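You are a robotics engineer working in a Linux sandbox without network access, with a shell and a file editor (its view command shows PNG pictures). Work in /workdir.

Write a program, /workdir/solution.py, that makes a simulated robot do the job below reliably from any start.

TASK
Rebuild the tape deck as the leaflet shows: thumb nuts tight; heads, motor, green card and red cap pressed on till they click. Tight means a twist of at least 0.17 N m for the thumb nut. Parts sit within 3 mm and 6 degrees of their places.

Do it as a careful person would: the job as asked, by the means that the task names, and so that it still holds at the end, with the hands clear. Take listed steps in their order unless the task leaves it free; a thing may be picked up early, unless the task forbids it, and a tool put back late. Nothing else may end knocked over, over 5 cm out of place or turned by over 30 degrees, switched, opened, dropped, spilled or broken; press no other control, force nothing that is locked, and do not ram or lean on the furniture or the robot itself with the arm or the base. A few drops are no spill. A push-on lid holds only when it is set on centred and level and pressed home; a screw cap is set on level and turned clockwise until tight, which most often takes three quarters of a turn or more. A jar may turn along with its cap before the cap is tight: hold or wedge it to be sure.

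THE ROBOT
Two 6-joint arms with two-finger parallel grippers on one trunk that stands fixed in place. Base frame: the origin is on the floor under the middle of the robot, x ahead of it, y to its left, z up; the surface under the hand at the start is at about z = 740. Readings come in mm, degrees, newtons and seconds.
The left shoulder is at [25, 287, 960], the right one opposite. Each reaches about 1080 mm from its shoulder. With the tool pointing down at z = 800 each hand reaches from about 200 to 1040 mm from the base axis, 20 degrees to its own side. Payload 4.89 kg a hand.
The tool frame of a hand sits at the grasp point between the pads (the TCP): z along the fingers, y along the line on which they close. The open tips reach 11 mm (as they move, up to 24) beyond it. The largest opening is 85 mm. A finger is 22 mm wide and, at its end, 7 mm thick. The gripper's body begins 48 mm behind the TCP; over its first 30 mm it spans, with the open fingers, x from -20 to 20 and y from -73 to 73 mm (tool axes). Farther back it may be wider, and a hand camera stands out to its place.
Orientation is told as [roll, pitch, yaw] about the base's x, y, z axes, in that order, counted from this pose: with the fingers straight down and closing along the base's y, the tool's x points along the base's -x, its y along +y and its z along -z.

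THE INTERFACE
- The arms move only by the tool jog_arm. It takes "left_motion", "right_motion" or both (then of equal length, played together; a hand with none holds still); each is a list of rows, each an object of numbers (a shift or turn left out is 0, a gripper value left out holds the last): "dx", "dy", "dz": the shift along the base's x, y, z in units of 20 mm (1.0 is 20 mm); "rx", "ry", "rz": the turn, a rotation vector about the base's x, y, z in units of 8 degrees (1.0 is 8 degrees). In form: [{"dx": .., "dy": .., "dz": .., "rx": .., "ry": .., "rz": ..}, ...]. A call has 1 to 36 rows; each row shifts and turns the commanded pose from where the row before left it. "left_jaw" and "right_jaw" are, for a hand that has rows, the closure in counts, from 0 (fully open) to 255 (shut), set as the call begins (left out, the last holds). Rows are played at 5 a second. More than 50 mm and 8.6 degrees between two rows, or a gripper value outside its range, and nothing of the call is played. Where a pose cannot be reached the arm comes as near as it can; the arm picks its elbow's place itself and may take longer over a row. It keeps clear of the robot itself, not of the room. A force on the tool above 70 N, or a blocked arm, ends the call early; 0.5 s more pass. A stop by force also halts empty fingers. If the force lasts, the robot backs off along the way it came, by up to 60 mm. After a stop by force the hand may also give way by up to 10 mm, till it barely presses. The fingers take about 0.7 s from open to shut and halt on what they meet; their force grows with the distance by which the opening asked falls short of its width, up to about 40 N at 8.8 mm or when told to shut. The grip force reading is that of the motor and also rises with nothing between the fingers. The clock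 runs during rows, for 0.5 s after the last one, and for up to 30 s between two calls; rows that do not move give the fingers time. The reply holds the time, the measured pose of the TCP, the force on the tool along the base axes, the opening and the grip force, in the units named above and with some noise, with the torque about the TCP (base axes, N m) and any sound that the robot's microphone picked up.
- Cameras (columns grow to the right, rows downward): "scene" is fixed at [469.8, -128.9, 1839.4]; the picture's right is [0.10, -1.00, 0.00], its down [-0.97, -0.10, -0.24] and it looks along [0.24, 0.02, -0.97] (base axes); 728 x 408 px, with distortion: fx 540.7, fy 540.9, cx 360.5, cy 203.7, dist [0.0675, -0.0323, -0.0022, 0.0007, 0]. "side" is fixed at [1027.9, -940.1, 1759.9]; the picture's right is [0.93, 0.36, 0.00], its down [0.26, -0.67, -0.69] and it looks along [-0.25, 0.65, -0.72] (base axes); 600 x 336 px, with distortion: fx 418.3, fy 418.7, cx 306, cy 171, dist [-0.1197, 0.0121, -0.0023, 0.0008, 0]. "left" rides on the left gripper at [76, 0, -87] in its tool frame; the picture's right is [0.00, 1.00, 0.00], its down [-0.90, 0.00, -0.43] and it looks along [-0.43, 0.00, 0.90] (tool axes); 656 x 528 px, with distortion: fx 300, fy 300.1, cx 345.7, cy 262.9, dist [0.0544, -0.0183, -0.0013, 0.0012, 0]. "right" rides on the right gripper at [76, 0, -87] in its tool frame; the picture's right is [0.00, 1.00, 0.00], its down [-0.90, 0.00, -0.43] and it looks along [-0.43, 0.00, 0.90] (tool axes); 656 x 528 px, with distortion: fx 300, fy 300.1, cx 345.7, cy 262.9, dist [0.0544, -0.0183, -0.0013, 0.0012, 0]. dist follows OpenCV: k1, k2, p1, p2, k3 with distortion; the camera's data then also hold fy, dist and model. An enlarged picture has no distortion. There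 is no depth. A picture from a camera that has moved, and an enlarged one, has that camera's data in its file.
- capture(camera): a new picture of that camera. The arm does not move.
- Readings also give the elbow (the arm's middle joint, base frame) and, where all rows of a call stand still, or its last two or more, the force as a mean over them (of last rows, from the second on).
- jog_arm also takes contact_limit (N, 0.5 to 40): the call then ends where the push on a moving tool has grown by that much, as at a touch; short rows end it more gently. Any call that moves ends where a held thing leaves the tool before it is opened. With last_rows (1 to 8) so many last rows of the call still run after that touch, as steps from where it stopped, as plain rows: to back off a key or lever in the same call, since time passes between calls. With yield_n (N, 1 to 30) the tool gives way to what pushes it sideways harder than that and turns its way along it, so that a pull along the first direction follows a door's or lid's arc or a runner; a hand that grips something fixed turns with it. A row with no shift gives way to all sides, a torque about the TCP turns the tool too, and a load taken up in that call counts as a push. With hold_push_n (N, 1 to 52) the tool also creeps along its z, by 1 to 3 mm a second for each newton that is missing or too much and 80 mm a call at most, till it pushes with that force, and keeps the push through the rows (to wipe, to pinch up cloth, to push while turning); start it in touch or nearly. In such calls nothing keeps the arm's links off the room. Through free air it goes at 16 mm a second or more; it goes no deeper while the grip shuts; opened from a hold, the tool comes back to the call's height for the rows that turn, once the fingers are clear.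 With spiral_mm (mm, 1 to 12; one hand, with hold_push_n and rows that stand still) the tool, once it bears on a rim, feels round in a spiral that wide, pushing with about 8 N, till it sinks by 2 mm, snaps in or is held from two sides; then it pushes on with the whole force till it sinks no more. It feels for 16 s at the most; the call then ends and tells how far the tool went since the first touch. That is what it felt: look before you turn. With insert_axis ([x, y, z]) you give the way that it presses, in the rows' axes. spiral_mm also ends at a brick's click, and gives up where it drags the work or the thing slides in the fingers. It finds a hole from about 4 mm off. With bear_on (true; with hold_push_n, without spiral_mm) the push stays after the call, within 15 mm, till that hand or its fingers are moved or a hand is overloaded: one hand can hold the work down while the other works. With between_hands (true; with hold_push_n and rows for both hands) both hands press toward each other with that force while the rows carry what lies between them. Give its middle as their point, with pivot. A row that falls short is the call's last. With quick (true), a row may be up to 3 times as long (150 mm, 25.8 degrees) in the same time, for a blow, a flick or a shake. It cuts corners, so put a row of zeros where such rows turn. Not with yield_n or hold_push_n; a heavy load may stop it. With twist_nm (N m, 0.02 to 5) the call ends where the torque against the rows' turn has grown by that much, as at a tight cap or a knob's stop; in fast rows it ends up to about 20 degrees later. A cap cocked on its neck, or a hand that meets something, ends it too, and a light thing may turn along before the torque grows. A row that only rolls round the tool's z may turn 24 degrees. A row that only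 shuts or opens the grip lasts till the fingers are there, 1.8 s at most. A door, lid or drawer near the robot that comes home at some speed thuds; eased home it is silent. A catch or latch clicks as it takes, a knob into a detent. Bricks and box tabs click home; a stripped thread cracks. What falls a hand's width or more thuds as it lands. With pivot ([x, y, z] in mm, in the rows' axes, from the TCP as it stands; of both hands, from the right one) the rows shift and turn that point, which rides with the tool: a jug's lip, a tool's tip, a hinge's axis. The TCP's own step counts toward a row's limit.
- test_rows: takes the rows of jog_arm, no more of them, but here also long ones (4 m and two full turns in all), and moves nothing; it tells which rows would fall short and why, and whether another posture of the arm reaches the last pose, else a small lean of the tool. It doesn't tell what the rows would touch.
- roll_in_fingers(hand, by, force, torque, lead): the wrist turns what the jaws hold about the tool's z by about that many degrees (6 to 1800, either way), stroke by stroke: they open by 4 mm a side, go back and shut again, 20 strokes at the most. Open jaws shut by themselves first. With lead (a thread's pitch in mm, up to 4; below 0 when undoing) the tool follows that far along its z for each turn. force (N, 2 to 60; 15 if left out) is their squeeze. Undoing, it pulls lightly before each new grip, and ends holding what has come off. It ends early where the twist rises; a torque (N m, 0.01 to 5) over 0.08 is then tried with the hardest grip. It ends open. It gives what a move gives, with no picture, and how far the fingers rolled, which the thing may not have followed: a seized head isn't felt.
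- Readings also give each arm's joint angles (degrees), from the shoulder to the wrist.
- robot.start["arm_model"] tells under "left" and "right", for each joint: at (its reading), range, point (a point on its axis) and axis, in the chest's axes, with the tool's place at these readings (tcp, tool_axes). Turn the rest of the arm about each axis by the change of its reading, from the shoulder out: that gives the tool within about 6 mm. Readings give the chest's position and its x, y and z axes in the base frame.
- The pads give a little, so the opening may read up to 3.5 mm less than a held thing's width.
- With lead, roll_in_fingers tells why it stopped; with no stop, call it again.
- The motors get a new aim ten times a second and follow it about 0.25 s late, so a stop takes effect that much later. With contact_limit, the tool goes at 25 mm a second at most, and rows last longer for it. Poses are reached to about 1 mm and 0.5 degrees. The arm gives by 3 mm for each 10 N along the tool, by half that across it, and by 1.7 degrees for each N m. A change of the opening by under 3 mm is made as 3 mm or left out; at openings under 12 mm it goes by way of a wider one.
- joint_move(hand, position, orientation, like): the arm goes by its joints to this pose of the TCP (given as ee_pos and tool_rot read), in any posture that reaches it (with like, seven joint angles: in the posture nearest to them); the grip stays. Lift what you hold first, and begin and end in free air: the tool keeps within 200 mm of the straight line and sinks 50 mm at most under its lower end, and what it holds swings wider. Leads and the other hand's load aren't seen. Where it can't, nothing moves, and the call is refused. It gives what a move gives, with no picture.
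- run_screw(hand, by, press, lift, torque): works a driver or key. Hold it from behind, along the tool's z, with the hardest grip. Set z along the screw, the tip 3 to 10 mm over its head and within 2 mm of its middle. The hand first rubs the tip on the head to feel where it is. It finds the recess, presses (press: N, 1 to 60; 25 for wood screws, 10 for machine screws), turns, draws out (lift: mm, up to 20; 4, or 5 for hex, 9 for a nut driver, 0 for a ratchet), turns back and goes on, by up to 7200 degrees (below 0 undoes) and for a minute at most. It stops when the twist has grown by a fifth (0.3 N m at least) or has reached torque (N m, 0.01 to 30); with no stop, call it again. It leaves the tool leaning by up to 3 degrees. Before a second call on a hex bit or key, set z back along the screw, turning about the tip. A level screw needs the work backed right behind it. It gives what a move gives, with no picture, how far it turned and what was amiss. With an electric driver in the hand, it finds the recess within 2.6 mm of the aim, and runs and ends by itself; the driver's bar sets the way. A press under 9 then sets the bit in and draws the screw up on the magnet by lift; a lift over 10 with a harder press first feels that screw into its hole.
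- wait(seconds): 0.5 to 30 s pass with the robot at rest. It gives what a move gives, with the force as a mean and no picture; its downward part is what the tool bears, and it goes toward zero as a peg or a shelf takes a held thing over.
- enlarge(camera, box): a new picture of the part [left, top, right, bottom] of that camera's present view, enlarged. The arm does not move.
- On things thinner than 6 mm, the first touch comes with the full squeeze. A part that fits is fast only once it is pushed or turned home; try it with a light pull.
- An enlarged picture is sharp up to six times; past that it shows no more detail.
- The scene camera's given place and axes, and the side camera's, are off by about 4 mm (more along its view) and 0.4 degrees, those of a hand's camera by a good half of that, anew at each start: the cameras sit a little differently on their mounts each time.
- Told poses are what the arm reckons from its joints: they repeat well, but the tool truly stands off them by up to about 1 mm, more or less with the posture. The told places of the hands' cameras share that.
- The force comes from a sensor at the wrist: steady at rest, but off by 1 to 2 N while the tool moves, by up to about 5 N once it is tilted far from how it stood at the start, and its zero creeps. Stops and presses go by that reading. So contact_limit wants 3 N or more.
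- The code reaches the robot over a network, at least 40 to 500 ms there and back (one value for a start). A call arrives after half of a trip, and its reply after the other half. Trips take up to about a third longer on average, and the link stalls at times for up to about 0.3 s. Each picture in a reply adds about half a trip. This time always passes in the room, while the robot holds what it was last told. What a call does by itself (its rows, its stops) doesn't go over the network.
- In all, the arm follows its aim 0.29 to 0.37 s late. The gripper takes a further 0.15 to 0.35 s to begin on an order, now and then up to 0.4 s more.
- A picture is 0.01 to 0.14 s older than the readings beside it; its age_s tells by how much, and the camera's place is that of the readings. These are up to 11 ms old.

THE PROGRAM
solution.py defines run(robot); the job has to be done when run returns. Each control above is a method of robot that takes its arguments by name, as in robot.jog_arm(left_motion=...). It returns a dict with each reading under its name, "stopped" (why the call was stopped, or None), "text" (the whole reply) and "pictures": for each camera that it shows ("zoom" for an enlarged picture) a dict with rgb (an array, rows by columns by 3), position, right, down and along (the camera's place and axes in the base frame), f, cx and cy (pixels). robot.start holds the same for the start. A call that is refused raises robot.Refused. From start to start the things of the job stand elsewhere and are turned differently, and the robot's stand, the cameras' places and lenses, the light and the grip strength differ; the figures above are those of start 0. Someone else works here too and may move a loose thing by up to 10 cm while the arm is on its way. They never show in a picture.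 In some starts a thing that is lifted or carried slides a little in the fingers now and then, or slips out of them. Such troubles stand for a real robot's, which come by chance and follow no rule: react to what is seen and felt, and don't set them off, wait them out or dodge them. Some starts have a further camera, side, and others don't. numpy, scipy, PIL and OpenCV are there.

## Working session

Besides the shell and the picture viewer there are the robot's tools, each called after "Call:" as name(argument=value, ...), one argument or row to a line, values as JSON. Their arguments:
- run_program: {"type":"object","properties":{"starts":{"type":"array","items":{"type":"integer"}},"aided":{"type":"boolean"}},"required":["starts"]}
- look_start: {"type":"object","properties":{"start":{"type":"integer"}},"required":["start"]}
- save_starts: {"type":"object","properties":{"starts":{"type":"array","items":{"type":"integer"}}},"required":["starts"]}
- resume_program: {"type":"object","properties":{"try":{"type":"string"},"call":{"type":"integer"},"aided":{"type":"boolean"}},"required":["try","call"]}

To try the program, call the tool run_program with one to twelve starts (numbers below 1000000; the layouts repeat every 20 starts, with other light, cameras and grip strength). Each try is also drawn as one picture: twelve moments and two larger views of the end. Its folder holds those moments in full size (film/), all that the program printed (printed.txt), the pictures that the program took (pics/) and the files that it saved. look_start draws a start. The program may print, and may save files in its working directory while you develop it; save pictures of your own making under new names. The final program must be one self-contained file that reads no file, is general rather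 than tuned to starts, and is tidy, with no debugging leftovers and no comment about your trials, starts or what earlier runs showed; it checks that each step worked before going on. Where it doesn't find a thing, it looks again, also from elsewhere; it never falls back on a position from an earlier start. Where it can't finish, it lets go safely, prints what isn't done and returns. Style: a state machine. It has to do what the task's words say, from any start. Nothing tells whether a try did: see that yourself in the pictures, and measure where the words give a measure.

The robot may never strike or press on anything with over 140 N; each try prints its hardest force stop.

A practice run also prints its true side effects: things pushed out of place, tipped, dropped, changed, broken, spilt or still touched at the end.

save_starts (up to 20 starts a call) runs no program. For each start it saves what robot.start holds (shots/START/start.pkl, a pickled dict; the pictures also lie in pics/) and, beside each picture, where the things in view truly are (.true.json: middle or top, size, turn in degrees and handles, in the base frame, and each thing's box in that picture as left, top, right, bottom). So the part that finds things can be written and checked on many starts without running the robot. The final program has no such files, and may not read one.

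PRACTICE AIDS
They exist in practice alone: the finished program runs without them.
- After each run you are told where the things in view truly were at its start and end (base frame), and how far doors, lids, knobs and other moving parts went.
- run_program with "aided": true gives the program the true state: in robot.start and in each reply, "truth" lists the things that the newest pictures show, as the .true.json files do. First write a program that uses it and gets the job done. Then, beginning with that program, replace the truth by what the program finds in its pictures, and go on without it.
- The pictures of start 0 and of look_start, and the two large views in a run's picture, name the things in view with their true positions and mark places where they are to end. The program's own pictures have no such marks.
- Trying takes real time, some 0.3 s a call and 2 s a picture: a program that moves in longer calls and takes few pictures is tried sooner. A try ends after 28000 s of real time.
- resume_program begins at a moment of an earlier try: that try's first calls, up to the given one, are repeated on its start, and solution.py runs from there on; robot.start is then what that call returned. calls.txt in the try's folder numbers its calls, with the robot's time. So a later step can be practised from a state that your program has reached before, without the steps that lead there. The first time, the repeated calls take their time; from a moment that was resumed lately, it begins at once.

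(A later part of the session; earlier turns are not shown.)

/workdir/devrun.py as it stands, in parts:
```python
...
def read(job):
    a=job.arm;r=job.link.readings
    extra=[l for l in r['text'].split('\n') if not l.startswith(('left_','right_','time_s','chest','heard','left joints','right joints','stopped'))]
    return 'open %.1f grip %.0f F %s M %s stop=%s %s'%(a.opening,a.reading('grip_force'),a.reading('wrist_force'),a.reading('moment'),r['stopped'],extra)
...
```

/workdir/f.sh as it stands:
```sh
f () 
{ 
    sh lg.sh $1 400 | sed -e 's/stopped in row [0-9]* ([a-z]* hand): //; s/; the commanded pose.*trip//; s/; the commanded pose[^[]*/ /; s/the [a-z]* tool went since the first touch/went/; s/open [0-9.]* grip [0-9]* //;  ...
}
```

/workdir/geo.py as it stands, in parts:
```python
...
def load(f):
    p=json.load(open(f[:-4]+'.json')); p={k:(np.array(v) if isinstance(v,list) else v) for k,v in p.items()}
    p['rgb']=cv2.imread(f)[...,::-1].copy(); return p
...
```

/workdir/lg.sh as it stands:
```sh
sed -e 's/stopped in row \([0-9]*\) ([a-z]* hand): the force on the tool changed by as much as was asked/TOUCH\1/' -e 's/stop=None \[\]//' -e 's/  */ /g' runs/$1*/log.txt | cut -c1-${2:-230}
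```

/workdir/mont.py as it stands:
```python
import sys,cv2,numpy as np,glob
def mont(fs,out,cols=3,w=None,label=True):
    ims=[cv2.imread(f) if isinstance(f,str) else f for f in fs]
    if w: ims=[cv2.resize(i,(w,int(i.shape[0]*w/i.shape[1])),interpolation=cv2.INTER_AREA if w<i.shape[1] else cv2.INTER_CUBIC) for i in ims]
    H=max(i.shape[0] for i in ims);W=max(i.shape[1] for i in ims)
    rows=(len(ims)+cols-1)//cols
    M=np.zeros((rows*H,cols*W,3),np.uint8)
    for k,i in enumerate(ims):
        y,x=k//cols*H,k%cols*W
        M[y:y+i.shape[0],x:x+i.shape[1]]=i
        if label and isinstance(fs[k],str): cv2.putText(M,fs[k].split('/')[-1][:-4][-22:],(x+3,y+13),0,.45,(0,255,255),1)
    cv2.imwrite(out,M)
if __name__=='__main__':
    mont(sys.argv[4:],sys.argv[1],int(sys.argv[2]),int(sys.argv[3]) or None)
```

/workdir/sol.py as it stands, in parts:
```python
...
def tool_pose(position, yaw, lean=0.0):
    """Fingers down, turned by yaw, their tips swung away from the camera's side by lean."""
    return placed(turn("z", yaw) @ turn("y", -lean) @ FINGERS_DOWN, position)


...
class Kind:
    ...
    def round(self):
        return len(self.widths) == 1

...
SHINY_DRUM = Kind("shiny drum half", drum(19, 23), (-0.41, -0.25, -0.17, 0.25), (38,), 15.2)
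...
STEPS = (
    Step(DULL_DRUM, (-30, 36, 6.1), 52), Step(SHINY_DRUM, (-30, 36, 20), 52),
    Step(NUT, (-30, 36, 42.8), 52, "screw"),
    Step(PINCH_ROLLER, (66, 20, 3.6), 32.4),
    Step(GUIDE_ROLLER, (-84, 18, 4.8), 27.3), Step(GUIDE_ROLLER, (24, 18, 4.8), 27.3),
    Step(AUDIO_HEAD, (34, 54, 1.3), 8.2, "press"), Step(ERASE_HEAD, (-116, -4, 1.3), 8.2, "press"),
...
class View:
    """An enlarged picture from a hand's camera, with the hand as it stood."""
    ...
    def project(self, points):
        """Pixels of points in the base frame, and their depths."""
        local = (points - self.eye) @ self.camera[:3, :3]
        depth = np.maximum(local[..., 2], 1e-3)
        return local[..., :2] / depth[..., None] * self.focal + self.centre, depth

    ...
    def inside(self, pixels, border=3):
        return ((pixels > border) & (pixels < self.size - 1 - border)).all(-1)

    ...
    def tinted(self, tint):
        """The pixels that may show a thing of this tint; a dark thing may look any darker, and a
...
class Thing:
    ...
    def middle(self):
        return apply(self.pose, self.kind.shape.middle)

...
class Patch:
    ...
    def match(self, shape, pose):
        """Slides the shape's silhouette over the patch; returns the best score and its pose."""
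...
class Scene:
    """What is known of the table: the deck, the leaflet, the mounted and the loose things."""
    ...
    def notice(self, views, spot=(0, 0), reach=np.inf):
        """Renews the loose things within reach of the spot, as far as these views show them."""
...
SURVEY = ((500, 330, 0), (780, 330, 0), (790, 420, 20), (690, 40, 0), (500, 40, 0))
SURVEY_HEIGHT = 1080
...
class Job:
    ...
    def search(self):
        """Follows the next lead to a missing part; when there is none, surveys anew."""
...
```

```bash
cd /workdir && . ./f.sh; f 020_start51 205 235 200; echo; f 020_start53 400 425 200; echo;  f 020_start53 452 482 200
```

```text
== approach [audio head] call 205 t=614
 #61 [('audio hea', 0.82)]
== pick [audio head] call 207 t=617
 plan right 2.1 w22 (675,-325,773 y-1 l-0) (832,-32,798 y-0 l0) mounts
 gripped F [0.0, -0.2, 0.5] M [0.02, 0.01, 0.03] 
 #62 held [ 0.55 -0.17 33.7 ] change [ 0.29 -0.08 0. 0. -0. -0. ] support 0.65 [-0.03 0.65]
== aim [audio head] call 213 t=629
 #63 held [ 0.48 -0.17 33.7 ] change [-0.07 -0. -0. 0. 0. -0. ] support 0.82 [0.88 0.84]
 #64 deck change [ 0.05 -0.05 0. -0. -0. 0.09] support 0.95
== lower [audio head] call 215 t=632
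 entry off [ 0.14 -0.01 11.46 -0. -0.1 0.09] F [0.3, 0.0, -0.1] M [-0.01, 0.04, 0.04] 
 lowered off [ 0.34 -0.01 7.86 -0. -0.1 0.09] F [0.4, 0.1, 1.4] M [-0.01, 0.05, 0.03] stop=TOUCH4 []
 eased off [-0.36 0.19 6.76 -0.1 -0.1 0.09] F [-6.3, -1.8, 20.1] M [-0.08, 0.2, 0.0] 
 spiral off [-2.76 -1.61 6.66 0.95 -3.54 -4.57] F [9.4, -3.4, 7.7] M [-0.12, -0.26, 0.06] stop=None ['went: [-2.6, -2.0, -0.2]']
 spiral off [-1.86 -2.91 6.46 2.71 0.04 -6.6 ] F [-1.9, -1.2, 8.8] M [-0.02, 0.07, 0.05] stop=None ['went: [0.8, -1.3, 0.0]']
 pushed off [-1.96 -2.91 6.46 2.8 -0.07 -6.6 ] F [-5.5, -3.2, 23.0] M [0.04, 0.22, 0.06] 
 pushed off [-1.96 -2.91 6.36 2.8 -0.06 -6.4 ] F [-8.3, -4.1, 32.0] M [0.0, 0.26, 0.13] 
 pushed off [-1.86 -3.11 5.96 2.9 -0.17 -6.4 ] F [-9.5, -5.1, 39.3] M [0.01, 0.29, 0.16] 
 #65 pre [-0.15 -0.27 5.98] support 0.49
 #66 deck change [-1.22 -1.17 0. -0. -0. -0.33] support 0.85
 #67 rise *0.4:0.25 5.2:0.21 6.3:0.24
 DOUBT None
 #68 deck change [-0.37 -0.13 0. 0. -0. -0.18] support 0.86
 #69 rise *0.4:0.03 3.2:0.04 8.1:0.04
== retake [audio head] call 229 t=693
 TROUBLE the fingers missed the audio head F [-0.3, -0.3, 0.6] M [0.02, -0.04, 0.04] 
== search [audio head] call 235 t=708
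 #70 [('idler gea', 0.75)]

== aim [large cam gear] call 405 t=1005
 #133 held [ 0.08 0.14 30.21] change [ 0.02 -0.04 0. 0. -0. 0. ] support 0.47 [0.53 0.49]
 #134 deck change [-0.34 -0.21 0. 0. 0. -0. ] support 0.66
== lower [large cam gear] call 407 t=1009
 entry off [ 0.82 -0.04 23.92 -0.4 0.1 -0.16] F [-0.5, -0.4, -0.5] M [0.06, -0.08, 0.01] 
 lowered off [ 0.52 -0.14 7.22 0.09 -0.05 -0.16] F [0.0, 0.7, 0.7] M [-0.05, -0.01, 0.0] stop=TOUCH7 []
 eased off [ 0.52 -0.14 7.12 -0.01 -0.23 -0.16] F [-3.5, 3.3, 13.3] M [-0.04, 0.01, 0.01] 
 TROUBLE the large cam gear does not go on F [-3.5, 3.3, 13.3] M [-0.04, 0.01, 0.01] 
== aim [large cam gear] call 413 t=1022
 #135 held [ 0.12 0.13 37.94] change [ 0.04 -0.01 7.73 -0. 0.59 0. ] support 0.47 [0.29 0.39]
 #136 deck change [-0.03 0.24 0. 0. 0. 0.08] support 0.68
== lower [large cam gear] call 415 t=1024
 entry off [ 0.92 0.59 22.98 -0.36 0.18 0.34] F [-0.5, -0.4, -0.9] M [0.05, -0.06, 0.02] 
 lowered off [ 0.32 -0.11 -0.62 0.08 -0.06 -0.16] F [-1.4, 1.9, 5.2] M [-0.12, -0.03, 0.02] 
 #137 pre [ 0.03 0.45 -0.62] support 0.63
 #138 deck change [ 0.1 0.03 0. -0. 0. 0.09] support 0.68
 #139 rise *-0.1:0.55 0.0:0.56 3.4:0.43 10.2:0.24
== next_step [large cam gear] call 423 t=1037
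== approach [bridge bar] call 423 t=1037
 #140 [('bridge ba', 0.92)]

== screw [thumb nut] call 453 t=1099
 rolled off [-0.14 0.01 7.83 0.45 0.4 19.93] F [0.2, 0.0, 0.8] M [-0.02, 0.04, 0.0] stop=the grip shut on nothing ['fingers rolled: 160.0', 'strokes: 2']
 nipped off [-0.14 0.11 8.23 0.38 0.33 20.13] F [0.1, 0.2, 0.1] M [-0.04, 0.02, 0.0] 
 rolled off [-0.14 0.11 8.13 0.38 0.33 20.13] F [0.2, 0.4, 0.3] M [-0.07, 0.03, 0.0] stop=the jaws are shut, and hold nothing ['fingers rolled: 0.0', 'strokes: 0']
 nipped off [-0.14 0.31 8.13 0.44 0.25 20.13] F [0.3, -0.1, -0.3] M [-0.01, 0.05, -0.01] 
 rolled off [-0.14 0.31 8.13 0.44 0.25 20.13] F [0.1, 0.2, -0.2] M [-0.04, 0.02, -0.01] stop=the jaws are shut, and hold nothing ['fingers rolled: 0.0', 'strokes: 0']
 nipped off [-0.24 0.51 8.13 0.44 0.25 19.93] F [0.5, 0.0, -0.1] M [0.0, 0.07, -0.01] 
 rolled off [-0.24 0.51 8.13 0.44 0.25 19.83] F [0.3, -0.1, -0.1] M [0.01, 0.05, -0.01] stop=the jaws are shut, and hold nothing ['fingers rolled: 0.0', 'strokes: 0']
 nipped off [-0.34 0.21 7.93 0.44 0.25 20.03] F [0.2, -0.1, -0.1] M [0.0, 0.03, -0.01] 
 #151 pre [-0.64 -1.45 7.94] support 0.75
 #152 deck change [ 0.98 -0.07 -0. -0. 0. -0.16] support 0.82
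 #153 rise *1.7:0.16 3.2:0.17 8.0:0.06 11.7:0.18
 DOUBT None
 #154 deck change [-0.97 -0.66 0. 0. 0. -0.02] support 0.72
 #155 rise *-0.0:0.22 4.9:0.28 6.2:0.27 9.6:0.15
== retake [thumb nut] call 475 t=1160
 TROUBLE the fingers missed the thumb nut F [0.2, -0.1, 0.0] M [-0.01, 0.04, 0.0] 
== search [thumb nut] call 481 t=1172
 #156 []
```

```bash
cd /workdir && . ./f.sh; f 020_start49 162 175 300 | cut -c1-900; echo; f 020_start48 232 262 200; echo; f 020_start52 244 265 200
```

```text
== pick [guide roller] call 164 t=438
 plan right 0.2 w13 (848,-315,769 y0 l-0) (755,-136,798 y77 l0) mounts
 gripped F [0.3, -0.3, 0.5] M [0.05, 0.05, 0.01] 
 #50 held [ 0.01 0.25 29.2 ] change [ 0.17 -0.65 0.01 -0. -0. 0. ] support 0.89 [0.31 0.88]
 TROUBLE the right arm was the held thing left the tool [0.4, 0.1, -0.2] M [-0.03, 0.05, 0.0] stop=stopped in row 6 (right hand): the held thing left the tool; the commanded pose is now the measured one []
== search [guide roller] call 172 t=449
 #51 [('white ree', 0.7)]
== search [guide roller] call 174 t=451
 TROUBLE there is no guide roller that a hand can take F [0.1, 0.0, -0.2] M [-0.02, 0.01, 0.0] stop=None ['1.69 times; it has an f, cx and cy of its own']
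== survey [guide roller] call 174 t=451
 [('small gea', [895.0, 202.0], 0.79), ('thumb nut', [863.0, -569.0], 0.94), ('white ree', [856.0, -398.0], 0.75), ('red cap', [818.0, 81.0], 0.92), ('thumb nut', [811.0, 257.0], 0.89), ('green car_', [699.0, 134.0], 0.78), ('audio hea_', [670.0, -326.0], 0.9), ('idler gea', [648.0, -414.0], 0.63), 

== aim [erase head] call 234 t=576
 #70 held [-0.17 0.59 32.68] change [ 0.17 -0.03 -0.32 0. 0.8 -0. ] support 0.84 [0.82 0.83]
 #71 deck change [-0.01 -1.08 0.01 0. -0. -0.05] support 0.89
== lower [erase head] call 236 t=579
 entry off [-0.28 0.16 11.84 0.1 0.01 -0.21] F [-0.4, 0.6, 0.4] M [-0.06, -0.06, 0.0] 
 lowered off [ 0.42 0.26 7.44 0.1 0.01 -0.21] F [-0.4, 0.4, 1.8] M [-0.03, -0.02, -0.01] stop=TOUCH4 []
 eased off [ 0.22 0.26 7.44 0.21 -0.19 -0.1 ] F [-2.7, 2.8, 20.6] M [0.02, 0.08, 0.0] 
 spiral off [-1.48 0.76 7.84 -0.88 -1.21 -2.78] F [-6.9, 13.4, 9.2] M [0.33, 0.13, 0.04] stop=None ['went: [-1.8, 0.6, 0.4]']
 spiral off [-3.48 2.56 7.24 -2.16 -3.03 -3.31] F [1.4, 0.0, 1.5] M [0.0, -0.08, 0.0] stop=it sank and bears again, or is held from two sides ['went: [-2.2, 2.0, -0.2]']
 pushed off [-2.88 2.16 5.44 -2.15 -3.13 -3.3 ] F [-4.7, 1.8, 20.3] M [-0.08, 0.06, 0.02] 
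 pushed off [-2.78 1.86 3.84 -2.15 -3.13 -3.1 ] F [-7.6, 2.0, 30.7] M [-0.04, 0.14, 0.13] 
 pushed off [-2.68 1.76 2.54 -2.05 -3.03 -3.01] F [-10.3, 5.1, 38.2] M [0.04, 0.3, 0.18] 
 #72 pre [-0.89 0.24 2.64] support 0.69
 #73 deck change [-1.29 0.4 0. 0. -0. 0.3 ] support 0.76
 #74 rise *-0.1:0.51 1.6:0.47 7.9:0.28
== push [erase head] call 248 t=618
 SOUND 252 ['heard: snap']
 pushed top off [ 1.3 -1.14 2.31 0.2 -0.3 0.11] F [-6.9, 1.3, 29.0] M [0.12, 0.18, 0.04] 
 #75 deck change [-0.03 0.06 0. 0. -0. 0.08] support 0.79
 #76 rise *-0.4:0.93 -0.2:0.93 9.2:0.58
== next_step [erase head] call 255 t=630
== approach [red cap] call 255 t=630
 #77 [('green car_', 0.7), ('red cap', 0.99)]
== pick [red cap] call 257 t=632
 plan left 2.2 w13 (503,263,765 y-45 l-0) (711,11,815 y-27 l-0) mounts
 gripped F [-0.1, 0.6, 0.6] M [-0.11, -0.02, 0.0] 
 #78 held [ 0.07 0.12 24.9 ] change [ 0.4 0.13 0. 0. -0. 0. ] support 0.83 [0.13 0.82]

== lower [red cap] call 244 t=578
 entry off [ 0.05 0.03 11.84 0.04 -0.22 -0.18] F [0.5, 1.1, -1.1] M [-0.16, 0.07, 0.0] 
 lowered off [ 0.05 0.03 1.64 0.07 -0.13 0.32] F [0.1, 0.6, -0.7] M [-0.1, 0.0, 0.01] stop=TOUCH5 []
 pushed off [ 0.65 -0.47 -0.66 -0.05 -0.51 0.32] F [-3.9, 2.9, 19.4] M [-0.13, -0.04, -0.01] 
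 pushed off [ 0.75 -0.57 -1.16 0.02 -0.63 0.42] F [-7.3, 4.8, 31.3] M [-0.03, 0.06, 0.0] 
 pushed off [ 0.95 -0.57 -1.26 0.11 -0.66 0.42] F [-9.8, 6.1, 41.3] M [0.03, 0.14, 0.0] 
 #77 pre [ 0.43 1.15 -1.26] support 0.85
 #78 deck change [ 0.06 -0.13 0. -0. -0. 0. ] support 0.87
 #79 rise *1.7:0.93 1.8:0.94 2.0:0.93
== push [red cap] call 253 t=592
 SOUND 257 ['heard: snap']
 pushed top off [-0.09 0.51 0.54 0.07 -0.12 0. ] F [-7.5, 5.0, 31.0] M [0.02, 0.24, -0.02] 
 #80 deck change [ 0.1 0.08 0. -0. -0. -0.06] support 0.88
 #81 rise *-0.2:0.96 -0.1:0.96 6.9:0.44
== next_step [red cap] call 260 t=603
== approach [green card] call 260 t=603
 #82 [('green car_', 0.6)]
== pick [green card] call 262 t=611
 plan left 6.5 w40 (757,474,764 y-101 l50) (733,465,765 y30 l-45) aside
 gripped F [1.1, 0.1, -1.7] M [0.23, 0.08, 0.2] 
 #83 held [ 5.13 -0.16 33.36] change [ 1.62 0.07 1.95 -0. -0. 0. ] support 0.65 [0.1 0.62]
```

```bash
cd /workdir && python3 - <<'E'
import re,glob,numpy as np
num=lambda s:[float(x) for x in re.findall(r'-?\d+\.\d*',s)]
for kind in ('thumb nut','audio head','erase head','green card'):
  print(kind)
  for f in sorted(glob.glob('/workdir/runs/020*/log.txt')):
    k='';out=[]
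    for l in open(f):
        m=re.match(r'== (\w+) \[(.*)\] call',l)
        if m:
            k=m.group(2)
            if m.group(1)=='lower' and k==kind: out.append('|')
        elif k==kind:
            w=l.split()[0]
            if w in('lowered','eased','spiral','pushed','nipped'): out.append('%s%.1f'%(w[0],num(l)[2]))
            elif 'snap' in l: out.append('*')
            elif ' pre [' in l: out.append('(%.1f,%.1f)'%tuple(num(l.split('pre')[1])[:2]))
    print('  ',f[-10:-8],' '.join(out))
E
ls runs/020_start49/dbg | tail -3; ls runs/020_start49/pics | tail -3;  ls runs/020_start49/film; python3 mont.py tmp/o.png 3 1500 runs/020_start51/dbg/06[35]*.jpg runs/020_start51/dbg/069*.jpg runs/020_start49/dbg/051*.jpg runs/020_start53/dbg/149*.jpg runs/020_start53/dbg/155*.jpg
```

```text
thumb nut
   45 | l5.8 n3.2 (0.2,-1.4) | l6.5 n1.6 n1.6 (0.3,-1.1) | l6.4 n0.5 (-0.4,-1.1)
   47 | l5.8 n-0.9 (0.2,0.6) | l6.4 n-0.4 (0.5,-0.1) | l6.3 n-0.3 (0.1,-0.1)
   48 | l5.8 n-0.6 (-0.1,0.0) | l6.4 n1.4 (-0.0,-0.1) | l6.2 n0.7 (0.2,-0.9)
   49 | l5.7 n2.5 (-0.0,-0.2)
   50 | l5.7 n1.6 n1.5 (-0.3,-0.7) | l6.4 n1.8 (-0.5,-0.8) | l6.0 n2.2 n2.4 (-0.2,0.5)
   51 | l6.1 n-0.2 (-0.0,0.3)
   52 | l5.9 n-0.8 (0.1,-0.8) | l6.2 n0.1 (-0.1,0.1) | l6.3 n-0.6 (-0.0,-0.5)
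   53 | l5.7 n-0.4 (-0.1,-0.1) | l5.7 n8.2 n8.1 n8.1 n7.9 (-0.6,-1.4) | l6.5 n-0.4 (-0.7,0.7)
audio head
   45 | l6.4 e4.3 p4.3 * p0.5 (0.1,-0.7)
   47 | l7.9 e7.3 s4.8 * p1.3 (-0.5,0.1)
   48 | l8.2 e7.1 s5.8 s5.7 p4.7 * p1.3 (-0.4,0.3)
   49 
   50 | l6.6 * e0.6 (-0.2,0.0)
   51 | l7.9 e6.8 s6.7 s6.5 p6.5 p6.4 p6.0 (-0.1,-0.3)
   52 | l5.1 * p0.2 (-0.7,0.2)
   53 | l7.1 * e0.9 (-0.5,-0.2)
erase head
   45 | l4.5 * p0.6 (0.3,-0.2)
   47 | l6.3 * e0.7 (0.2,0.0)
   48 | l7.4 e7.4 s7.8 s7.2 p5.4 p3.8 p2.5 (-0.9,0.2) * p2.3
   49 
   50 | l6.6 e6.6 * s1.4 (0.5,0.4)
   51 
   52 | l6.5 * e0.5 (0.2,-0.1)
   53 | l5.8 * e0.3 (0.3,0.2)
green card
   45 | l6.0 e3.0 * p0.8 (0.2,-0.2)
   47 | l5.7 * e0.8 (0.2,0.2)
   48 | l6.0 e3.9 p3.5 * p0.7 (-0.2,0.3)
   49 
   50 | l5.5 * e0.8 (-0.1,0.2)
   51 
   52 | l4.4 * e0.3 (-0.1,0.1)
   53 | l5.8 e5.7 s-0.4 * p-1.5 (-1.1,0.3)
051_scene.jpg
052_scene.jpg
053_scene.jpg
473_zoom.png
476_zoom.json
476_zoom.png
00_0s.png
01_25s.png
02_45s.png
03_75s.png
04_106s.png
05_140s.png
06_170s.png
07_357s.png
08_443s.png
09_552s.png
10_648s.png
11_775s.png
```

View /workdir/tmp/o.png

```text
read_image /workdir/tmp/o.png failed: ret.returncode=1, ret.stderr=b'convert: the picture is 4500x2410 pixels; each side may be at most 4096\n'
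```

```bash
cd /workdir && python3 mont.py tmp/o.png 3 480 runs/020_start51/dbg/06[35]*.jpg runs/020_start51/dbg/069*.jpg runs/020_start49/dbg/051*.jpg runs/020_start53/dbg/149*.jpg runs/020_start53/dbg/155*.jpg; . ./f.sh; f 020_start53 436 452 200
```

```text
 #144 pre [0.51 0.68 0.97] support 0.92
 #145 deck change [-0.33 0.15 -0. 0. -0. -0. ] support 0.84
 #146 rise *-1.5:0.93 -0.8:0.93 -0.1:0.94 2.5:0.71
== next_step [bridge bar] call 441 t=1075
== approach [thumb nut] call 441 t=1075
 #147 [('thumb nut', 0.85)]
== pick [thumb nut] call 443 t=1079
 plan right 1.6 w25 (797,-384,766 y90 l-0) (812,59,834 y31 l-0) mounts
 gripped F [0.3, 0.3, 0.9] M [-0.07, 0.09, 0.01] 
 #148 held [ 0.45 0.34 26.3 ] change [0.2 0.98 0. 0. 0. 0. ] support 0.99 [0.19 0.98]
== aim [thumb nut] call 449 t=1091
 #149 held [ 0.46 0.36 26.3 ] change [ 0.01 0.02 0. 0. 0. -0. ] support 0.90 [0.96 0.91]
 #150 deck change [ 0.84 0.68 -0. -0. 0. 0.04] support 0.72
== lower [thumb nut] call 451 t=1095
 entry off [-0.24 -0.09 14.93 -0.12 -0.19 -0.17] F [0.5, 0.1, 0.2] M [-0.03, 0.09, 0.01] 
 lowered off [-0.44 0.11 5.73 0.1 0.41 -0.17] F [-2.2, 1.3, -4.2] M [0.0, 0.01, 0.01] stop=TOUCH5 []
```

View /workdir/tmp/o.png

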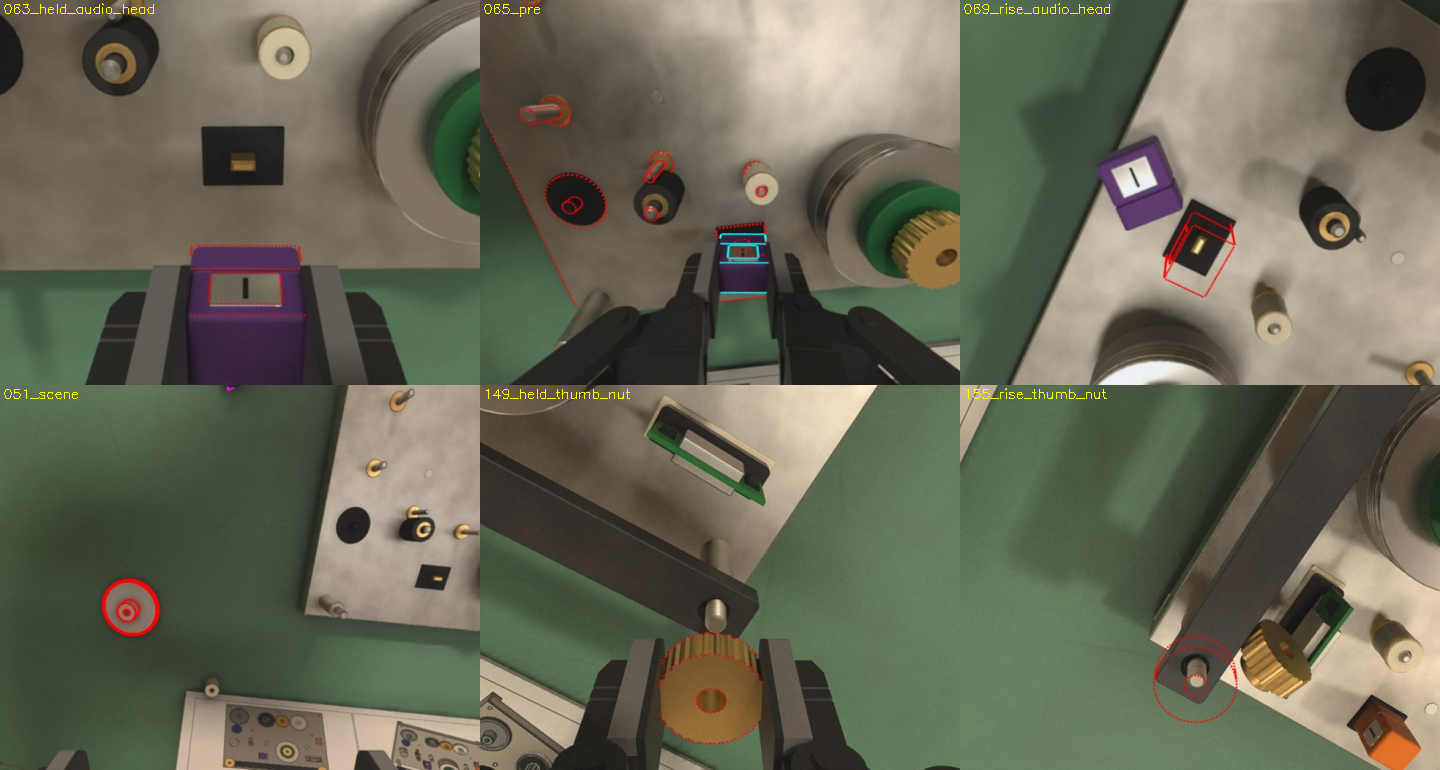

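```bash
cd /workdir && sed -n '450,457p' runs/020_start53/calls.txt | cut -c1-420; echo; sed -n '217,222p' runs/020_start51/calls.txt | cut -c1-300; grep -h -A1 "== lower \[thumb" -A2 runs/020*/log.txt | grep lowered | sed 's/  */ /g' | cut -c1-130
```

```text
450 1094.7 s jog_arm
451 1095.0 s enlarge
452 1096.8 s jog_arm
453 1098.6 s jog_arm
454 1118.9 s roll_in_fingers
455 1120.7 s jog_arm
456 1121.9 s jog_arm
457 1125.3 s jog_arm

217 636.9 s jog_arm
218 639.6 s jog_arm
219 656.8 s jog_arm
220 674.0 s jog_arm
221 676.6 s jog_arm
222 679.3 s jog_arm
 lowered off [-0.26 -0.09 5.77 0.19 0.06 -0.24] open 24.1 grip 32 F [0.5, 0.1, 0.6] M [-0.03, 0.0, 0.03] stop=stopped in row 5 (ri
 lowered off [-0.38 0.18 6.48 0.11 -0.4 0.32] open 24.1 grip 32 F [0.1, -0.3, 0.6] M [0.07, 0.05, -0.02] stop=stopped in row 4 (ri
 lowered off [ 0.05 0.02 6.38 0.08 -0.27 0.09] open 24.1 grip 32 F [-0.5, -0.1, 0.9] M [0.06, -0.06, -0.05] stop=stopped in row 5 
 lowered off [ 0.55 0.39 5.8 0.22 0.01 -0.19] open 24.0 grip 39 F [0.1, -0.4, 1.6] M [0.07, 0.01, 0.02] stop=stopped in row 5 (rig
 lowered off [-0.1 0.1 6.37 0.32 0.02 -0.27] open 24.0 grip 39 F [-1.6, 0.8, 2.7] M [-0.02, -0.19, 0.01] stop=stopped in row 5 (le
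 lowered off [-0.45 -0.17 6.3 -0. 0. -0.1 ] open 24.0 grip 38 F [-1.1, 0.8, 1.4] M [-0.07, -0.09, 0.01] stop=stopped in row 4 (lef
 lowered off [-0.04 -0.33 5.77 -0.05 0.08 0.16] open 24.0 grip 44 F [-0.3, -0.1, 1.3] M [0.03, -0.04, 0.01] stop=stopped in row 6 
 lowered off [0.16 0.42 6.4 0.12 0.08 0.04] open 24.0 grip 44 F [-0.4, 0.7, 0.9] M [-0.08, -0.01, 0.01] stop=stopped in row 6 (lef
 lowered off [ 0.21 -0.16 6.16 0.12 -0.38 -0.11] open 24.0 grip 44 F [1.0, 0.1, 1.2] M [-0.03, 0.18, 0.01] stop=stopped in row 5 (
 lowered off [ 0.31 -0.32 5.68 0.07 0.13 0.14] open 24.0 grip 39 F [0.8, -0.1, 0.5] M [0.0, 0.08, -0.01] stop=stopped in row 6 (ri
 lowered off [-0.57 -0.28 5.7 0.09 0.05 -0.21] open 24.0 grip 36 F [0.4, 0.4, 0.9] M [0.02, 0.05, 0.01] stop=stopped in row 6 (rig
 lowered off [-0.13 -0.19 6.41 0.13 0.06 -0.03] open 24.0 grip 36 F [-0.8, 0.3, 0.5] M [-0.03, -0.06, 0.02] stop=stopped in row 5 
 lowered off [-0.27 -0.26 6.01 -0.04 0.2 -0.15] open 24.0 grip 36 F [-0.5, 2.8, 0.8] M [-0.38, -0.05, 0.01] stop=stopped in row 5 
 lowered off [ 0.18 -0.1 6.07 -0.07 0.12 0.19] open 24.1 grip 44 F [-0.3, 0.4, 1.4] M [-0.02, -0.05, 0.02] stop=stopped in row 6 (
 lowered off [-0.15 0.02 5.86 -0.08 -0.27 -0.08] open 23.9 grip 37 F [-0.6, -0.4, 0.2] M [0.01, -0.05, 0.04] stop=stopped in row 4
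 lowered off [-0.43 -0.06 6.22 -0. 0. -0.01] open 23.9 grip 37 F [0.1, 0.5, -0.2] M [-0.08, -0.05, 0.01] stop=stopped in row 4 (le
 lowered off [-0.02 0.13 6.31 -0. 0. -0.3 ] open 23.9 grip 37 F [1.2, -1.0, 0.0] M [0.11, 0.13, 0.0] stop=stopped in row 5 (right 
 lowered off [-0.05 -0.56 5.68 0.13 -0.18 0.07] open 24.0 grip 41 F [1.2, 0.1, 0.8] M [-0.05, 0.07, 0.02] stop=stopped in row 5 (l
 lowered off [-0.44 0.11 5.73 0.1 0.41 -0.17] open 24.0 grip 41 F [-2.2, 1.3, -4.2] M [0.0, 0.01, 0.01] stop=stopped in row 5 (rig
 lowered off [-0.47 -0.21 6.54 -0.24 0.21 0.17] open 24.0 grip 41 F [0.8, 0.3, 1.7] M [-0.04, 0.03, 0.0] stop=stopped in row 5 (ri
```

```bash
cd /workdir && . ./f.sh; for a in "47 72 81" "48 54 63" "50 66 72" "50 151 161" "51 145 154" "53 66 72" "53 113 122" "47 469 473" "53 505 510"; do set -- $a; echo "# $a"; f 020_start$1 $2 $3 130 | grep -v "^ gripped"; done
```

```text
# 47 72 81
== pick [shiny drum half] call 74 t=135
 plan right 0.0 w38 (579,-324,777 y-0 l0) (682,58,821 y29 l-0) mounts
 TROUBLE the fingers missed the shiny drum half F [0.9, 0.1, 0.5] M [-0.02, 0.12, 0.01] 
== search [shiny drum half] call 80 t=147
 #19 [('audio hea_', 0.93), ('white ree', 0.74), ('motor_', 0.88), ('shiny dru', 0.94), ('thumb nut', 0.92), ('unknown t', 0.0)]
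# 48 54 63
== pick [dull drum half] call 56 t=100
 plan left 0.5 w23 (836,463,778 y150 l0) (723,107,809 y-12 l-0) mounts
 TROUBLE the fingers missed the dull drum half F [0.3, 0.5, 0.9] M [-0.05, 0.03, 0.04] 
== search [dull drum half] call 62 t=112
 #12 [('small gea', 0.7), ('erase hea_', 0.92), ('dull drum', 0.91), ('thumb nut', 0.9)]
# 50 66 72
 #15 pre [ 0.01 -0.2 -0.16] support 0.79
 #16 deck change [-0.22 -0.06 -0. 0. -0. -0.13] support 0.88
 #17 rise *-0.2:0.72 -0.1:0.72 0.0:0.72 10.8:0.18
== next_step [dull drum half] call 71 t=136
== search [shiny drum half] call 71 t=136
 TROUBLE there is no shiny drum half that a hand can take F [0.0, 0.0, -0.6] M [0.02, -0.03, -0.01] stop=None ['3.23 times; it has
== survey [shiny drum half] call 72 t=138
 [('red cap_', [817.0, 253.0], 0.86), ('pinch rol', [815.0, -442.0], 0.92), ('guide rol', [809.0, 173.0], 0.96), ('small gea', [81
# 50 151 161
== next_step [thumb nut] call 151 t=437
== approach [pinch roller] call 151 t=437
 #33 [('pinch rol', 0.93)]
== pick [pinch roller] call 153 t=442
 plan right 0.1 w17 (814,-441,769 y15 l-0) (756,-83,797 y12 l-0) mounts
 TROUBLE the fingers missed the pinch roller F [-0.4, 1.0, 0.6] M [-0.14, -0.06, 0.03] 
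== search [pinch roller] call 159 t=454
 #34 [('guide rol', 0.98), ('audio hea_', 0.83), ('pinch rol', 0.94)]
== approach [pinch roller] call 161 t=456
 #35 [('pinch rol', 0.94)]
# 51 145 154
== pick [guide roller] call 147 t=488
 plan left 0.4 w13 (566,13,769 y-0 l-0) (797,87,798 y75 l-0) mounts
 TROUBLE the fingers missed the guide roller F [-0.2, 0.5, -0.1] M [-0.07, -0.04, -0.01] 
== search [guide roller] call 153 t=501
 #43 [('bridge ba', 0.8), ('guide rol', 0.94), ('green car_', 0.75)]
# 53 66 72
 #16 deck change [ 0.13 -0.32 0.01 0. -0. -0.03] support 0.93
 #17 rise *0.4:0.81 0.5:0.81 0.5:0.81 9.5:0.28
== next_step [dull drum half] call 69 t=141
== search [shiny drum half] call 69 t=141
 #18 [('audio hea_', 0.89), ('motor_', 0.81), ('thumb nut', 0.89), ('shiny dru', 0.93)]
== approach [shiny drum half] call 71 t=145
 #19 [('motor_', 0.81), ('shiny dru', 0.86)]
# 53 113 122
== pick [pinch roller] call 115 t=385
 plan right 0.1 w17 (500,-51,769 y-0 l-0) (753,-126,797 y1 l-0) mounts
 TROUBLE the fingers missed the pinch roller F [0.4, 0.1, 0.1] M [-0.02, 0.05, 0.02] 
== search [pinch roller] call 121 t=399
 #34 [('erase hea_', 0.84), ('bridge ba', 0.9), ('pinch rol', 0.83), ('green car_', 0.77), ('red cap', 0.99)]
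# 47 469 473
 #152 deck change [-0.08 1.27 0. 0. 0. -0.05] support 0.73
 #153 rise *0.7:0.92 0.9:0.92 7.0:0.36 10.0:0.46
== next_step [thumb nut] call 472 t=1210
== search [thumb nut] call 472 t=1210
 TROUBLE there is no thumb nut that a hand can take F [-1.2, 1.4, 0.2] M [-0.17, -0.17, -0.01] stop=None ['2.94 times; it has an f
== survey [thumb nut] call 473 t=1211
 [('thumb nut', [535.0, -260.0], 0.87)]
# 53 505 510
 #161 pre [-0.69 0.71 -0.36] support 0.84
 #162 deck change [-0.38 -0.35 -0. -0. 0. -0.04] support 0.92
 #163 rise *-0.1:0.92 -0.0:0.92 8.7:0.30 9.2:0.29
== next_step [thumb nut] call 509 t=1392
== search [thumb nut] call 509 t=1392
 TROUBLE there is no thumb nut that a hand can take F [0.2, 0.1, 0.4] M [-0.03, 0.04, -0.02] stop=None ['2.40 times; it has an f, 
== survey [thumb nut] call 510 t=1394
 []
```

```bash
cd /workdir && for s in 50 53 47; do echo "# $s"; grep -h "^   \[(" runs/020_start$s/log.txt | head -2 | sed -e "s/\.0//g; s/[][']//g; s/  */ /g" | cut -c1-800; done; grep -n "thumb" runs/020_start47/log.txt | grep "#.*\[(" | cut -c1-200; grep -h "plan" -B1 runs/020_start47/log.txt | grep -A1 "pick \[thumb" | grep plan;  ls runs/020_start50/pics | head -60 | tr '\n' ' '
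```

```text
# 50
 (red cap, 816, 253, 0.9), (pinch rol, 814, -442, 0.92), (guide rol, 809, 174, 0.96), (small gea, 816, 301, 0.68), (thumb nut, 691, 368, 0.99), (guide rol, 670, -401, 0.99), (dull drum, 677, 206, 0.92), (audio hea_, 659, -278, 0.84), (idler gea, 631, -473, 0.7), (black ree, 625, 340, 0.74), (motor_, 604, -248, 0.9), (white ree, 576, -308, 0.79), (bridge ba, 535, 41, 0.87), (large cam, 545, 222, 0.79), (thumb nut, 529, -154, 0.93), (dull drum, 526, -485, 0.66), (thumb nut, 480, -401, 0.73), (erase hea_, 478, -45, 0.89), (green car_, 473, 37, 0.69)
 (red cap_, 817, 253, 0.86), (pinch rol, 815, -442, 0.92), (guide rol, 809, 173, 0.96), (small gea, 816, 300, 0.71), (thumb nut, 691, 367, 0.99), (guide rol, 669, -400, 0.98), (audio hea_, 659, -277, 0.83), (idler gea, 631, -472, 0.69), (black ree, 625, 339, 0.72), (motor_, 604, -248, 0.89), (white ree, 576, -309, 0.81), (bridge ba, 536, 41, 0.84), (large cam, 545, 222, 0.81), (thumb nut, 529, -154, 0.94), (thumb nut, 479, -401, 0.74), (erase hea_, 478, -45, 0.9), (green car_, 473, 37, 0.68), (unknown t, 526, -486, 0)
# 53
 (thumb nut, 872, 200, 0.95), (small gea, 871, 76, 0.82), (large cam, 848, 376, 0.83), (guide rol, 819, 321, 0.99), (thumb nut, 799, -383, 0.88), (white ree, 791, -280, 0.79), (idler gea, 719, -406, 0.72), (guide rol, 674, -384, 0.94), (dull drum, 693, 134, 0.95), (audio hea_, 672, -265, 0.89), (black ree, 645, 276, 0.8), (motor_, 619, -247, 0.81), (thumb nut, 587, -345, 0.89), (bridge ba, 573, -46, 0.87), (erase hea_, 521, 222, 0.84), (green car_, 519, -110, 0.77), (pinch rol, 501, -51, 0.85), (red cap, 484, 62, 0.99), (unknown t, 508, -287, 0)
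# 47
 (pinch rol, 875, -290, 0.83), (guide rol, 870, -224, 0.93), (large cam, 880, 260, 0.83), (erase hea_, 802, 376, 0.82), (idler gea, 809, -242, 0.76), (guide rol, 789, 312, 0.96), (small gea, 718, 205, 0.74), (motor_, 687, -365, 0.79), (black ree, 698, 316, 0.84), (audio hea_, 669, -194, 0.93), (thumb nut, 641, 456, 0.88), (thumb nut, 592, -200, 0.91), (shiny dru, 579, -324, 0.93), (green car_, 569, 184, 0.74), (dull drum, 573, 367, 0.95), (bridge ba, 540, -15, 0.94), (thumb nut, 535, -260, 0.78), (red cap, 482, 128, 0.96), (white ree, 473, -204, 0.74)
 (thumb nut, 535, -260, 0.87)
38:  #18 [('thumb nut', 0.78), ('shiny dru', 0.9)]
45:  #19 [('audio hea_', 0.93), ('white ree', 0.74), ('motor_', 0.88), ('shiny dru', 0.94), ('thumb nut', 0.92), ('unknown t', 0.0)]
68:  #27 [('thumb nut', 0.97)]
441:  #147 [('thumb nut', 0.98)]
472:  #154 [('thumb nut', 0.97)]
  plan right 0.1 w25 (593,-200,766 y30 l-0) (682,59,833 y29 l-0) mounts
  plan left 0.1 w25 (640,457,766 y0 l0) (594,106,834 y-16 l-0) mounts
  plan left 0.2 w25 (535,-260,766 y-0 l0) (832,103,834 y-16 l-0) mounts
000_left.json 000_left.png 000_right.json 000_right.png 000_scene.json 000_scene.png 000_side.json 000_side.png 004_zoom.json 004_zoom.png 005_zoom.json 005_zoom.png 007_zoom.json 007_zoom.png 008_zoom.json 008_zoom.png 011_zoom.json 011_zoom.png 012_zoom.json 012_zoom.png 014_zoom.json 014_zoom.png 015_zoom.json 015_zoom.png 018_zoom.json 018_zoom.png 019_zoom.json 019_zoom.png 023_zoom.json 023_zoom.png 024_zoom.json 024_zoom.png 027_zoom.json 027_zoom.png 028_zoom.json 028_zoom.png 030_zoom.json 030_zoom.png 031_zoom.json 031_zoom.png 034_zoom.json 034_zoom.png 035_zoom.json 035_zoom.png 037_zoom.json 037_zoom.png 038_zoom.json 038_zoom.png 041_zoom.json 041_zoom.png 043_zoom.json 043_zoom.png 046_zoom.json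 046_zoom.png 049_zoom.json 049_zoom.png 051_zoom.json 051_zoom.png 056_zoom.json 056_zoom.png 
```

```bash
cd /workdir && cat runs/020_start50/pics/004_zoom.json | tr -d '\n ' | cut -c1-600; echo; cat runs/020_start50/pics/000_left.json | tr -d '\n ' | cut -c1-500; echo; head -c 600 runs/020_start50/printed.txt; ls runs/020_start50/ck | head -3; head -12 runs/020_start50/log.txt | cut -c1-160
```

```text
{"position":[424.0,330.5,1166.9],"right":[-0.0015,1.0,-0.0013],"down":[0.902,0.0019,0.4319],"along":[0.4319,-0.0006,-0.902],"f":546.5,"cx":610.3,"cy":463.4,"age_s":0.02}

{"position":[589.5,156.7,1089.0],"right":[-0.0013,1.0,-0.0012],"down":[0.9022,0.0017,0.4312],"along":[0.4312,-0.0006,-0.9022],"f":300.0,"cx":345.7,"cy":262.9,"fy":300.1,"dist":[0.0544,-0.0183,-0.0013,0.0012,0],"model":"radial","age_s":0.048}

The tape deck is rebuilt.
103.pkl
105.pkl
123.pkl
wall 16:08:19
== survey [dull drum half] call 0 t=0 real=0
  mount right [-1.14 -0.21  1.34  0.22  0.34 -0.  ] deck [722.88 -22.22 764.  ] -78.28 support [0.75 0.73 0.81 0.71 0.8 ]
     resid [-0.12  0.14  0.22 -0.    0.    0.05]
     resid [ 0.11 -0.07  0.37 -0.   -0.    0.04]
     resid [-0.03  0.   -0.35 -0.   -0.   -0.08]
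     resid [ 0.05 -0.17  0.26  0.    0.   -0.06]
     resid [-0.1   0.04 -0.22 -0.   -0.    0.03]
  mount left [ 1.17  1.71 -1.04  0.03  0.24 -0.04] deck [722.86 -20.97 764.  ] -78.61 support [0.67 0.57 0.71 0.64 0.69]
     resid [-0.07 -0.18  0.11 -0.   -0.    0.05]
     resid [ 0.06 -0.02  0.1  -0.   -0.    0.06]
     resid [-0.22 -0.05 -0.14  0.   -0.   -0.03]
```

```bash
cd /workdir && cat > tmp/sv2.py <<'E'
"""survey regression from run folders: python3 tmp/sv2.py 020_start50 ..."""
import sys,glob,json,pickle,collections;sys.path[:0]=['/workdir','/workdir/tmp']
from sol import *
from PIL import Image
np.set_printoptions(precision=2,suppress=True,linewidth=200)
def survey(run):
    R='/workdir/runs/%s/'%run
    S=pickle.load(open(sorted(glob.glob(R+'ck/*.pkl'),key=lambda f:int(f.split('/')[-1][:-4]))[0],'rb'))
    fs=sorted(glob.glob(R+'pics/*_zoom.json'),key=lambda f:int(f.split('/')[-1].split('_')[0]))[:20];V=[]
    for i,f in enumerate(fs):
        j=json.load(open(f));j['rgb']=np.array(Image.open(f[:-4]+'png').convert('RGB'));x,y,l=SURVEY[i%10//2]
        V.append(View(j,tool_pose((x,y*(1 if i<10 else -1),SURVEY_HEIGHT),0,l),S['mounts'][i//10],85))
    return V
if __name__=='__main__':
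  want=collections.Counter(s.kind.name for s in STEPS)
  for pat in sys.argv[1:]:
   for run in sorted(f.split('/')[-1] for f in glob.glob('/workdir/runs/'+pat+'*')):
    V=survey(run);sc=Scene(V);sc.notice(V);have=collections.Counter(t.kind.name for t in sc.loose)
    print(run,'missing',list(want-have),'extra',list(have-want),[(t.kind.name[:9],t.middle[:2].round().tolist(),round(t.likeness,2)) for t in sc.loose if t.likeness<0.66 or t.kind is SHINY_DRUM and t.likeness<.85])
E
python3 tmp/sv2.py 019 & python3 tmp/sv2.py 020 > tmp/o.txt; wait; cat tmp/o.txt
cat > tmp/q.py <<'E'
import sys;sys.path.insert(0,'/workdir/tmp')
from sv2 import *
rows=[]
for run,p in (('020_start50',(526,-484,751)),('020_start53',(507,-282,751))):
  V=survey(run);p=np.array(p,float);ims=[]
  for v in V:
    px=v.project(p)[0]
    if v.inside(px,20):
        f=np.dstack([v.foreign,v.tinted(SHINY_DRUM.colour[:3]),v.foreign]).astype(np.uint8)*255
        c=lambda a:cv2.resize(cv2.getRectSubPix(a,(170,170),tuple(px)),(200,200))
        ims.append(np.hstack([c(np.ascontiguousarray(v.rgb[...,::-1])),c(f)]))
  rows.append(np.hstack((ims+[ims[0]*0]*3)[:4]))
cv2.imwrite('tmp/o.png',np.vstack(rows))
E
python3 tmp/q.py
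```

```text
019_start40 missing [] extra [] []
019_start41 missing [] extra [] []
019_start42 missing [] extra ['pinch roller'] [('pinch rol', [506.0, -120.0], 0.59)]
019_start43 missing [] extra [] [('shiny dru', [929.0, -112.0], 0.82)]
019_start44 missing [] extra [] [('green car', [604.0, 240.0], 0.63)]
019_start46 missing [] extra ['unknown thing'] [('shiny dru', [823.0, -300.0], 0.8), ('idler gea', [629.0, -350.0], 0.55), ('unknown t', [797.0, 560.0], 0.0)]
020_start45 missing [] extra [] []
020_start47 missing [] extra [] []
020_start48 missing [] extra [] []
020_start49 missing [] extra [] [('idler gea', [648.0, -414.0], 0.62)]
020_start50 missing ['shiny drum half'] extra ['dull drum half'] []
020_start51 missing [] extra ['guide roller'] [('guide rol', [700.0, -180.0], 0.56)]
020_start52 missing [] extra [] [('thumb nut', [697.0, 265.0], 0.62)]
020_start53 missing ['shiny drum half'] extra ['thumb nut'] []
```

View /workdir/tmp/o.png

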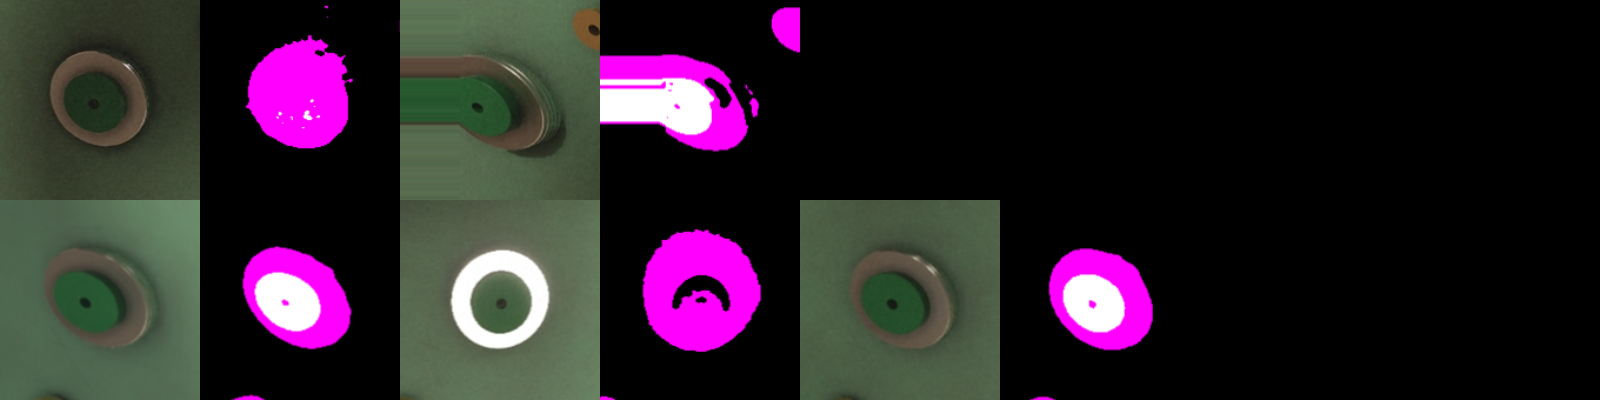

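```bash
cd /workdir && python3 - <<'E'
import re,glob
for f in sorted(glob.glob('/workdir/runs/0[12][0-9]_start[45]*/log.txt')):
    L=[re.sub(' +',' ',l) for l in open(f).read().split('\n')]
    for i,l in enumerate(L):
        if 'TROUBLE' in l and ('left the tool' in l or 'missed' in l):
            h=[x for x in L[:i] if x.startswith('==')][-1];p=[x for x in L[:i] if x.startswith(' plan')][-1]
            n=[x for x in L[i:] if x.startswith(' plan')][:1]
            print(f[-19:-8],h.split(' call')[0][3:],'slip row '+re.search(r'row (\d+)',l).group(1) if 'left the' in l else 'MISS','|',p[6:],'=>',n[0].split(') ')[0][6:] if n else '')
E
```

```text
019_start40 pick [audio head] slip row 6 | right 5.4 w22 (770,-344,766 y-74 l45) (732,-275,766 y-0 l-45) aside => right 5.4 w22 (774,-333,766 y-78 l45
019_start40 aim [thumb nut] slip row 9 | right 0.1 w25 (626,-433,766 y-0 l0) (634,-136,834 y13 l0) mounts => right 0.1 w25 (634,-224,766 y30 l-0
019_start42 pick [shiny drum half] MISS | right 0.1 w38 (580,-354,777 y-0 l0) (742,-7,820 y15 l0) mounts => right 0.1 w38 (517,-401,777 y0 l0
019_start43 set_aside [audio head] slip row 5 | left 9.5 w22 (924,69,767 y-50 l-25) (733,-135,761 y-150 l65) aside => right 5.9 w22 (679,-309,766 y-4 l45
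019_start43 aim [white reel table] slip row 10 | right 1.3 w17 (806,-346,770 y75 l-0) (738,152,796 y31 l-0) mounts => right 1.1 w17 (768,-134,770 y30 l-0
020_start45 aim [small gear] slip row 7 | left 2.0 w13 (847,207,770 y0 l-0) (698,-19,796 y-29 l-0) mounts => left 2.1 w13 (858,97,770 y0 l-0
020_start47 pick [shiny drum half] MISS | right 0.0 w38 (579,-324,777 y-0 l0) (682,58,821 y29 l-0) mounts => right 0.0 w38 (625,-345,777 y-0 l0
020_start47 pick [erase head] slip row 5 | left 6.7 w16 (809,366,767 y125 l-35) (785,392,764 y60 l55) aside => left 6.1 w14 (779,374,766 y-36 l-45
020_start48 pick [dull drum half] MISS | left 0.5 w23 (836,463,778 y150 l0) (723,107,809 y-12 l-0) mounts => left 0.0 w23 (798,412,778 y-0 l0
020_start49 pick [pinch roller] slip row 5 | right 0.9 w17 (882,-99,769 y15 l-0) (759,-178,797 y2 l-0) mounts => right 0.9 w17 (883,-98,769 y30 l-0
020_start49 pick [guide roller] slip row 6 | right 0.2 w13 (848,-315,769 y0 l-0) (755,-136,798 y77 l0) mounts => 
020_start50 pick [pinch roller] MISS | right 0.1 w17 (814,-441,769 y15 l-0) (756,-83,797 y12 l-0) mounts => right 0.1 w17 (753,-428,769 y-0 l-0
020_start51 pick [guide roller] MISS | left 0.4 w13 (566,13,769 y-0 l-0) (797,87,798 y75 l-0) mounts => left 0.3 w13 (609,-76,769 y-30 l-0
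020_start51 retake [audio head] MISS | right 2.1 w22 (675,-325,773 y-1 l-0) (832,-32,798 y-0 l0) mounts => 
020_start53 pick [pinch roller] MISS | right 0.1 w17 (500,-51,769 y-0 l-0) (753,-126,797 y1 l-0) mounts => right 0.0 w17 (521,12,769 y30 l-0
020_start53 retake [thumb nut] MISS | right 1.6 w25 (797,-384,766 y90 l-0) (812,59,834 y31 l-0) mounts => right 1.3 w25 (587,-344,766 y-0 l0
```

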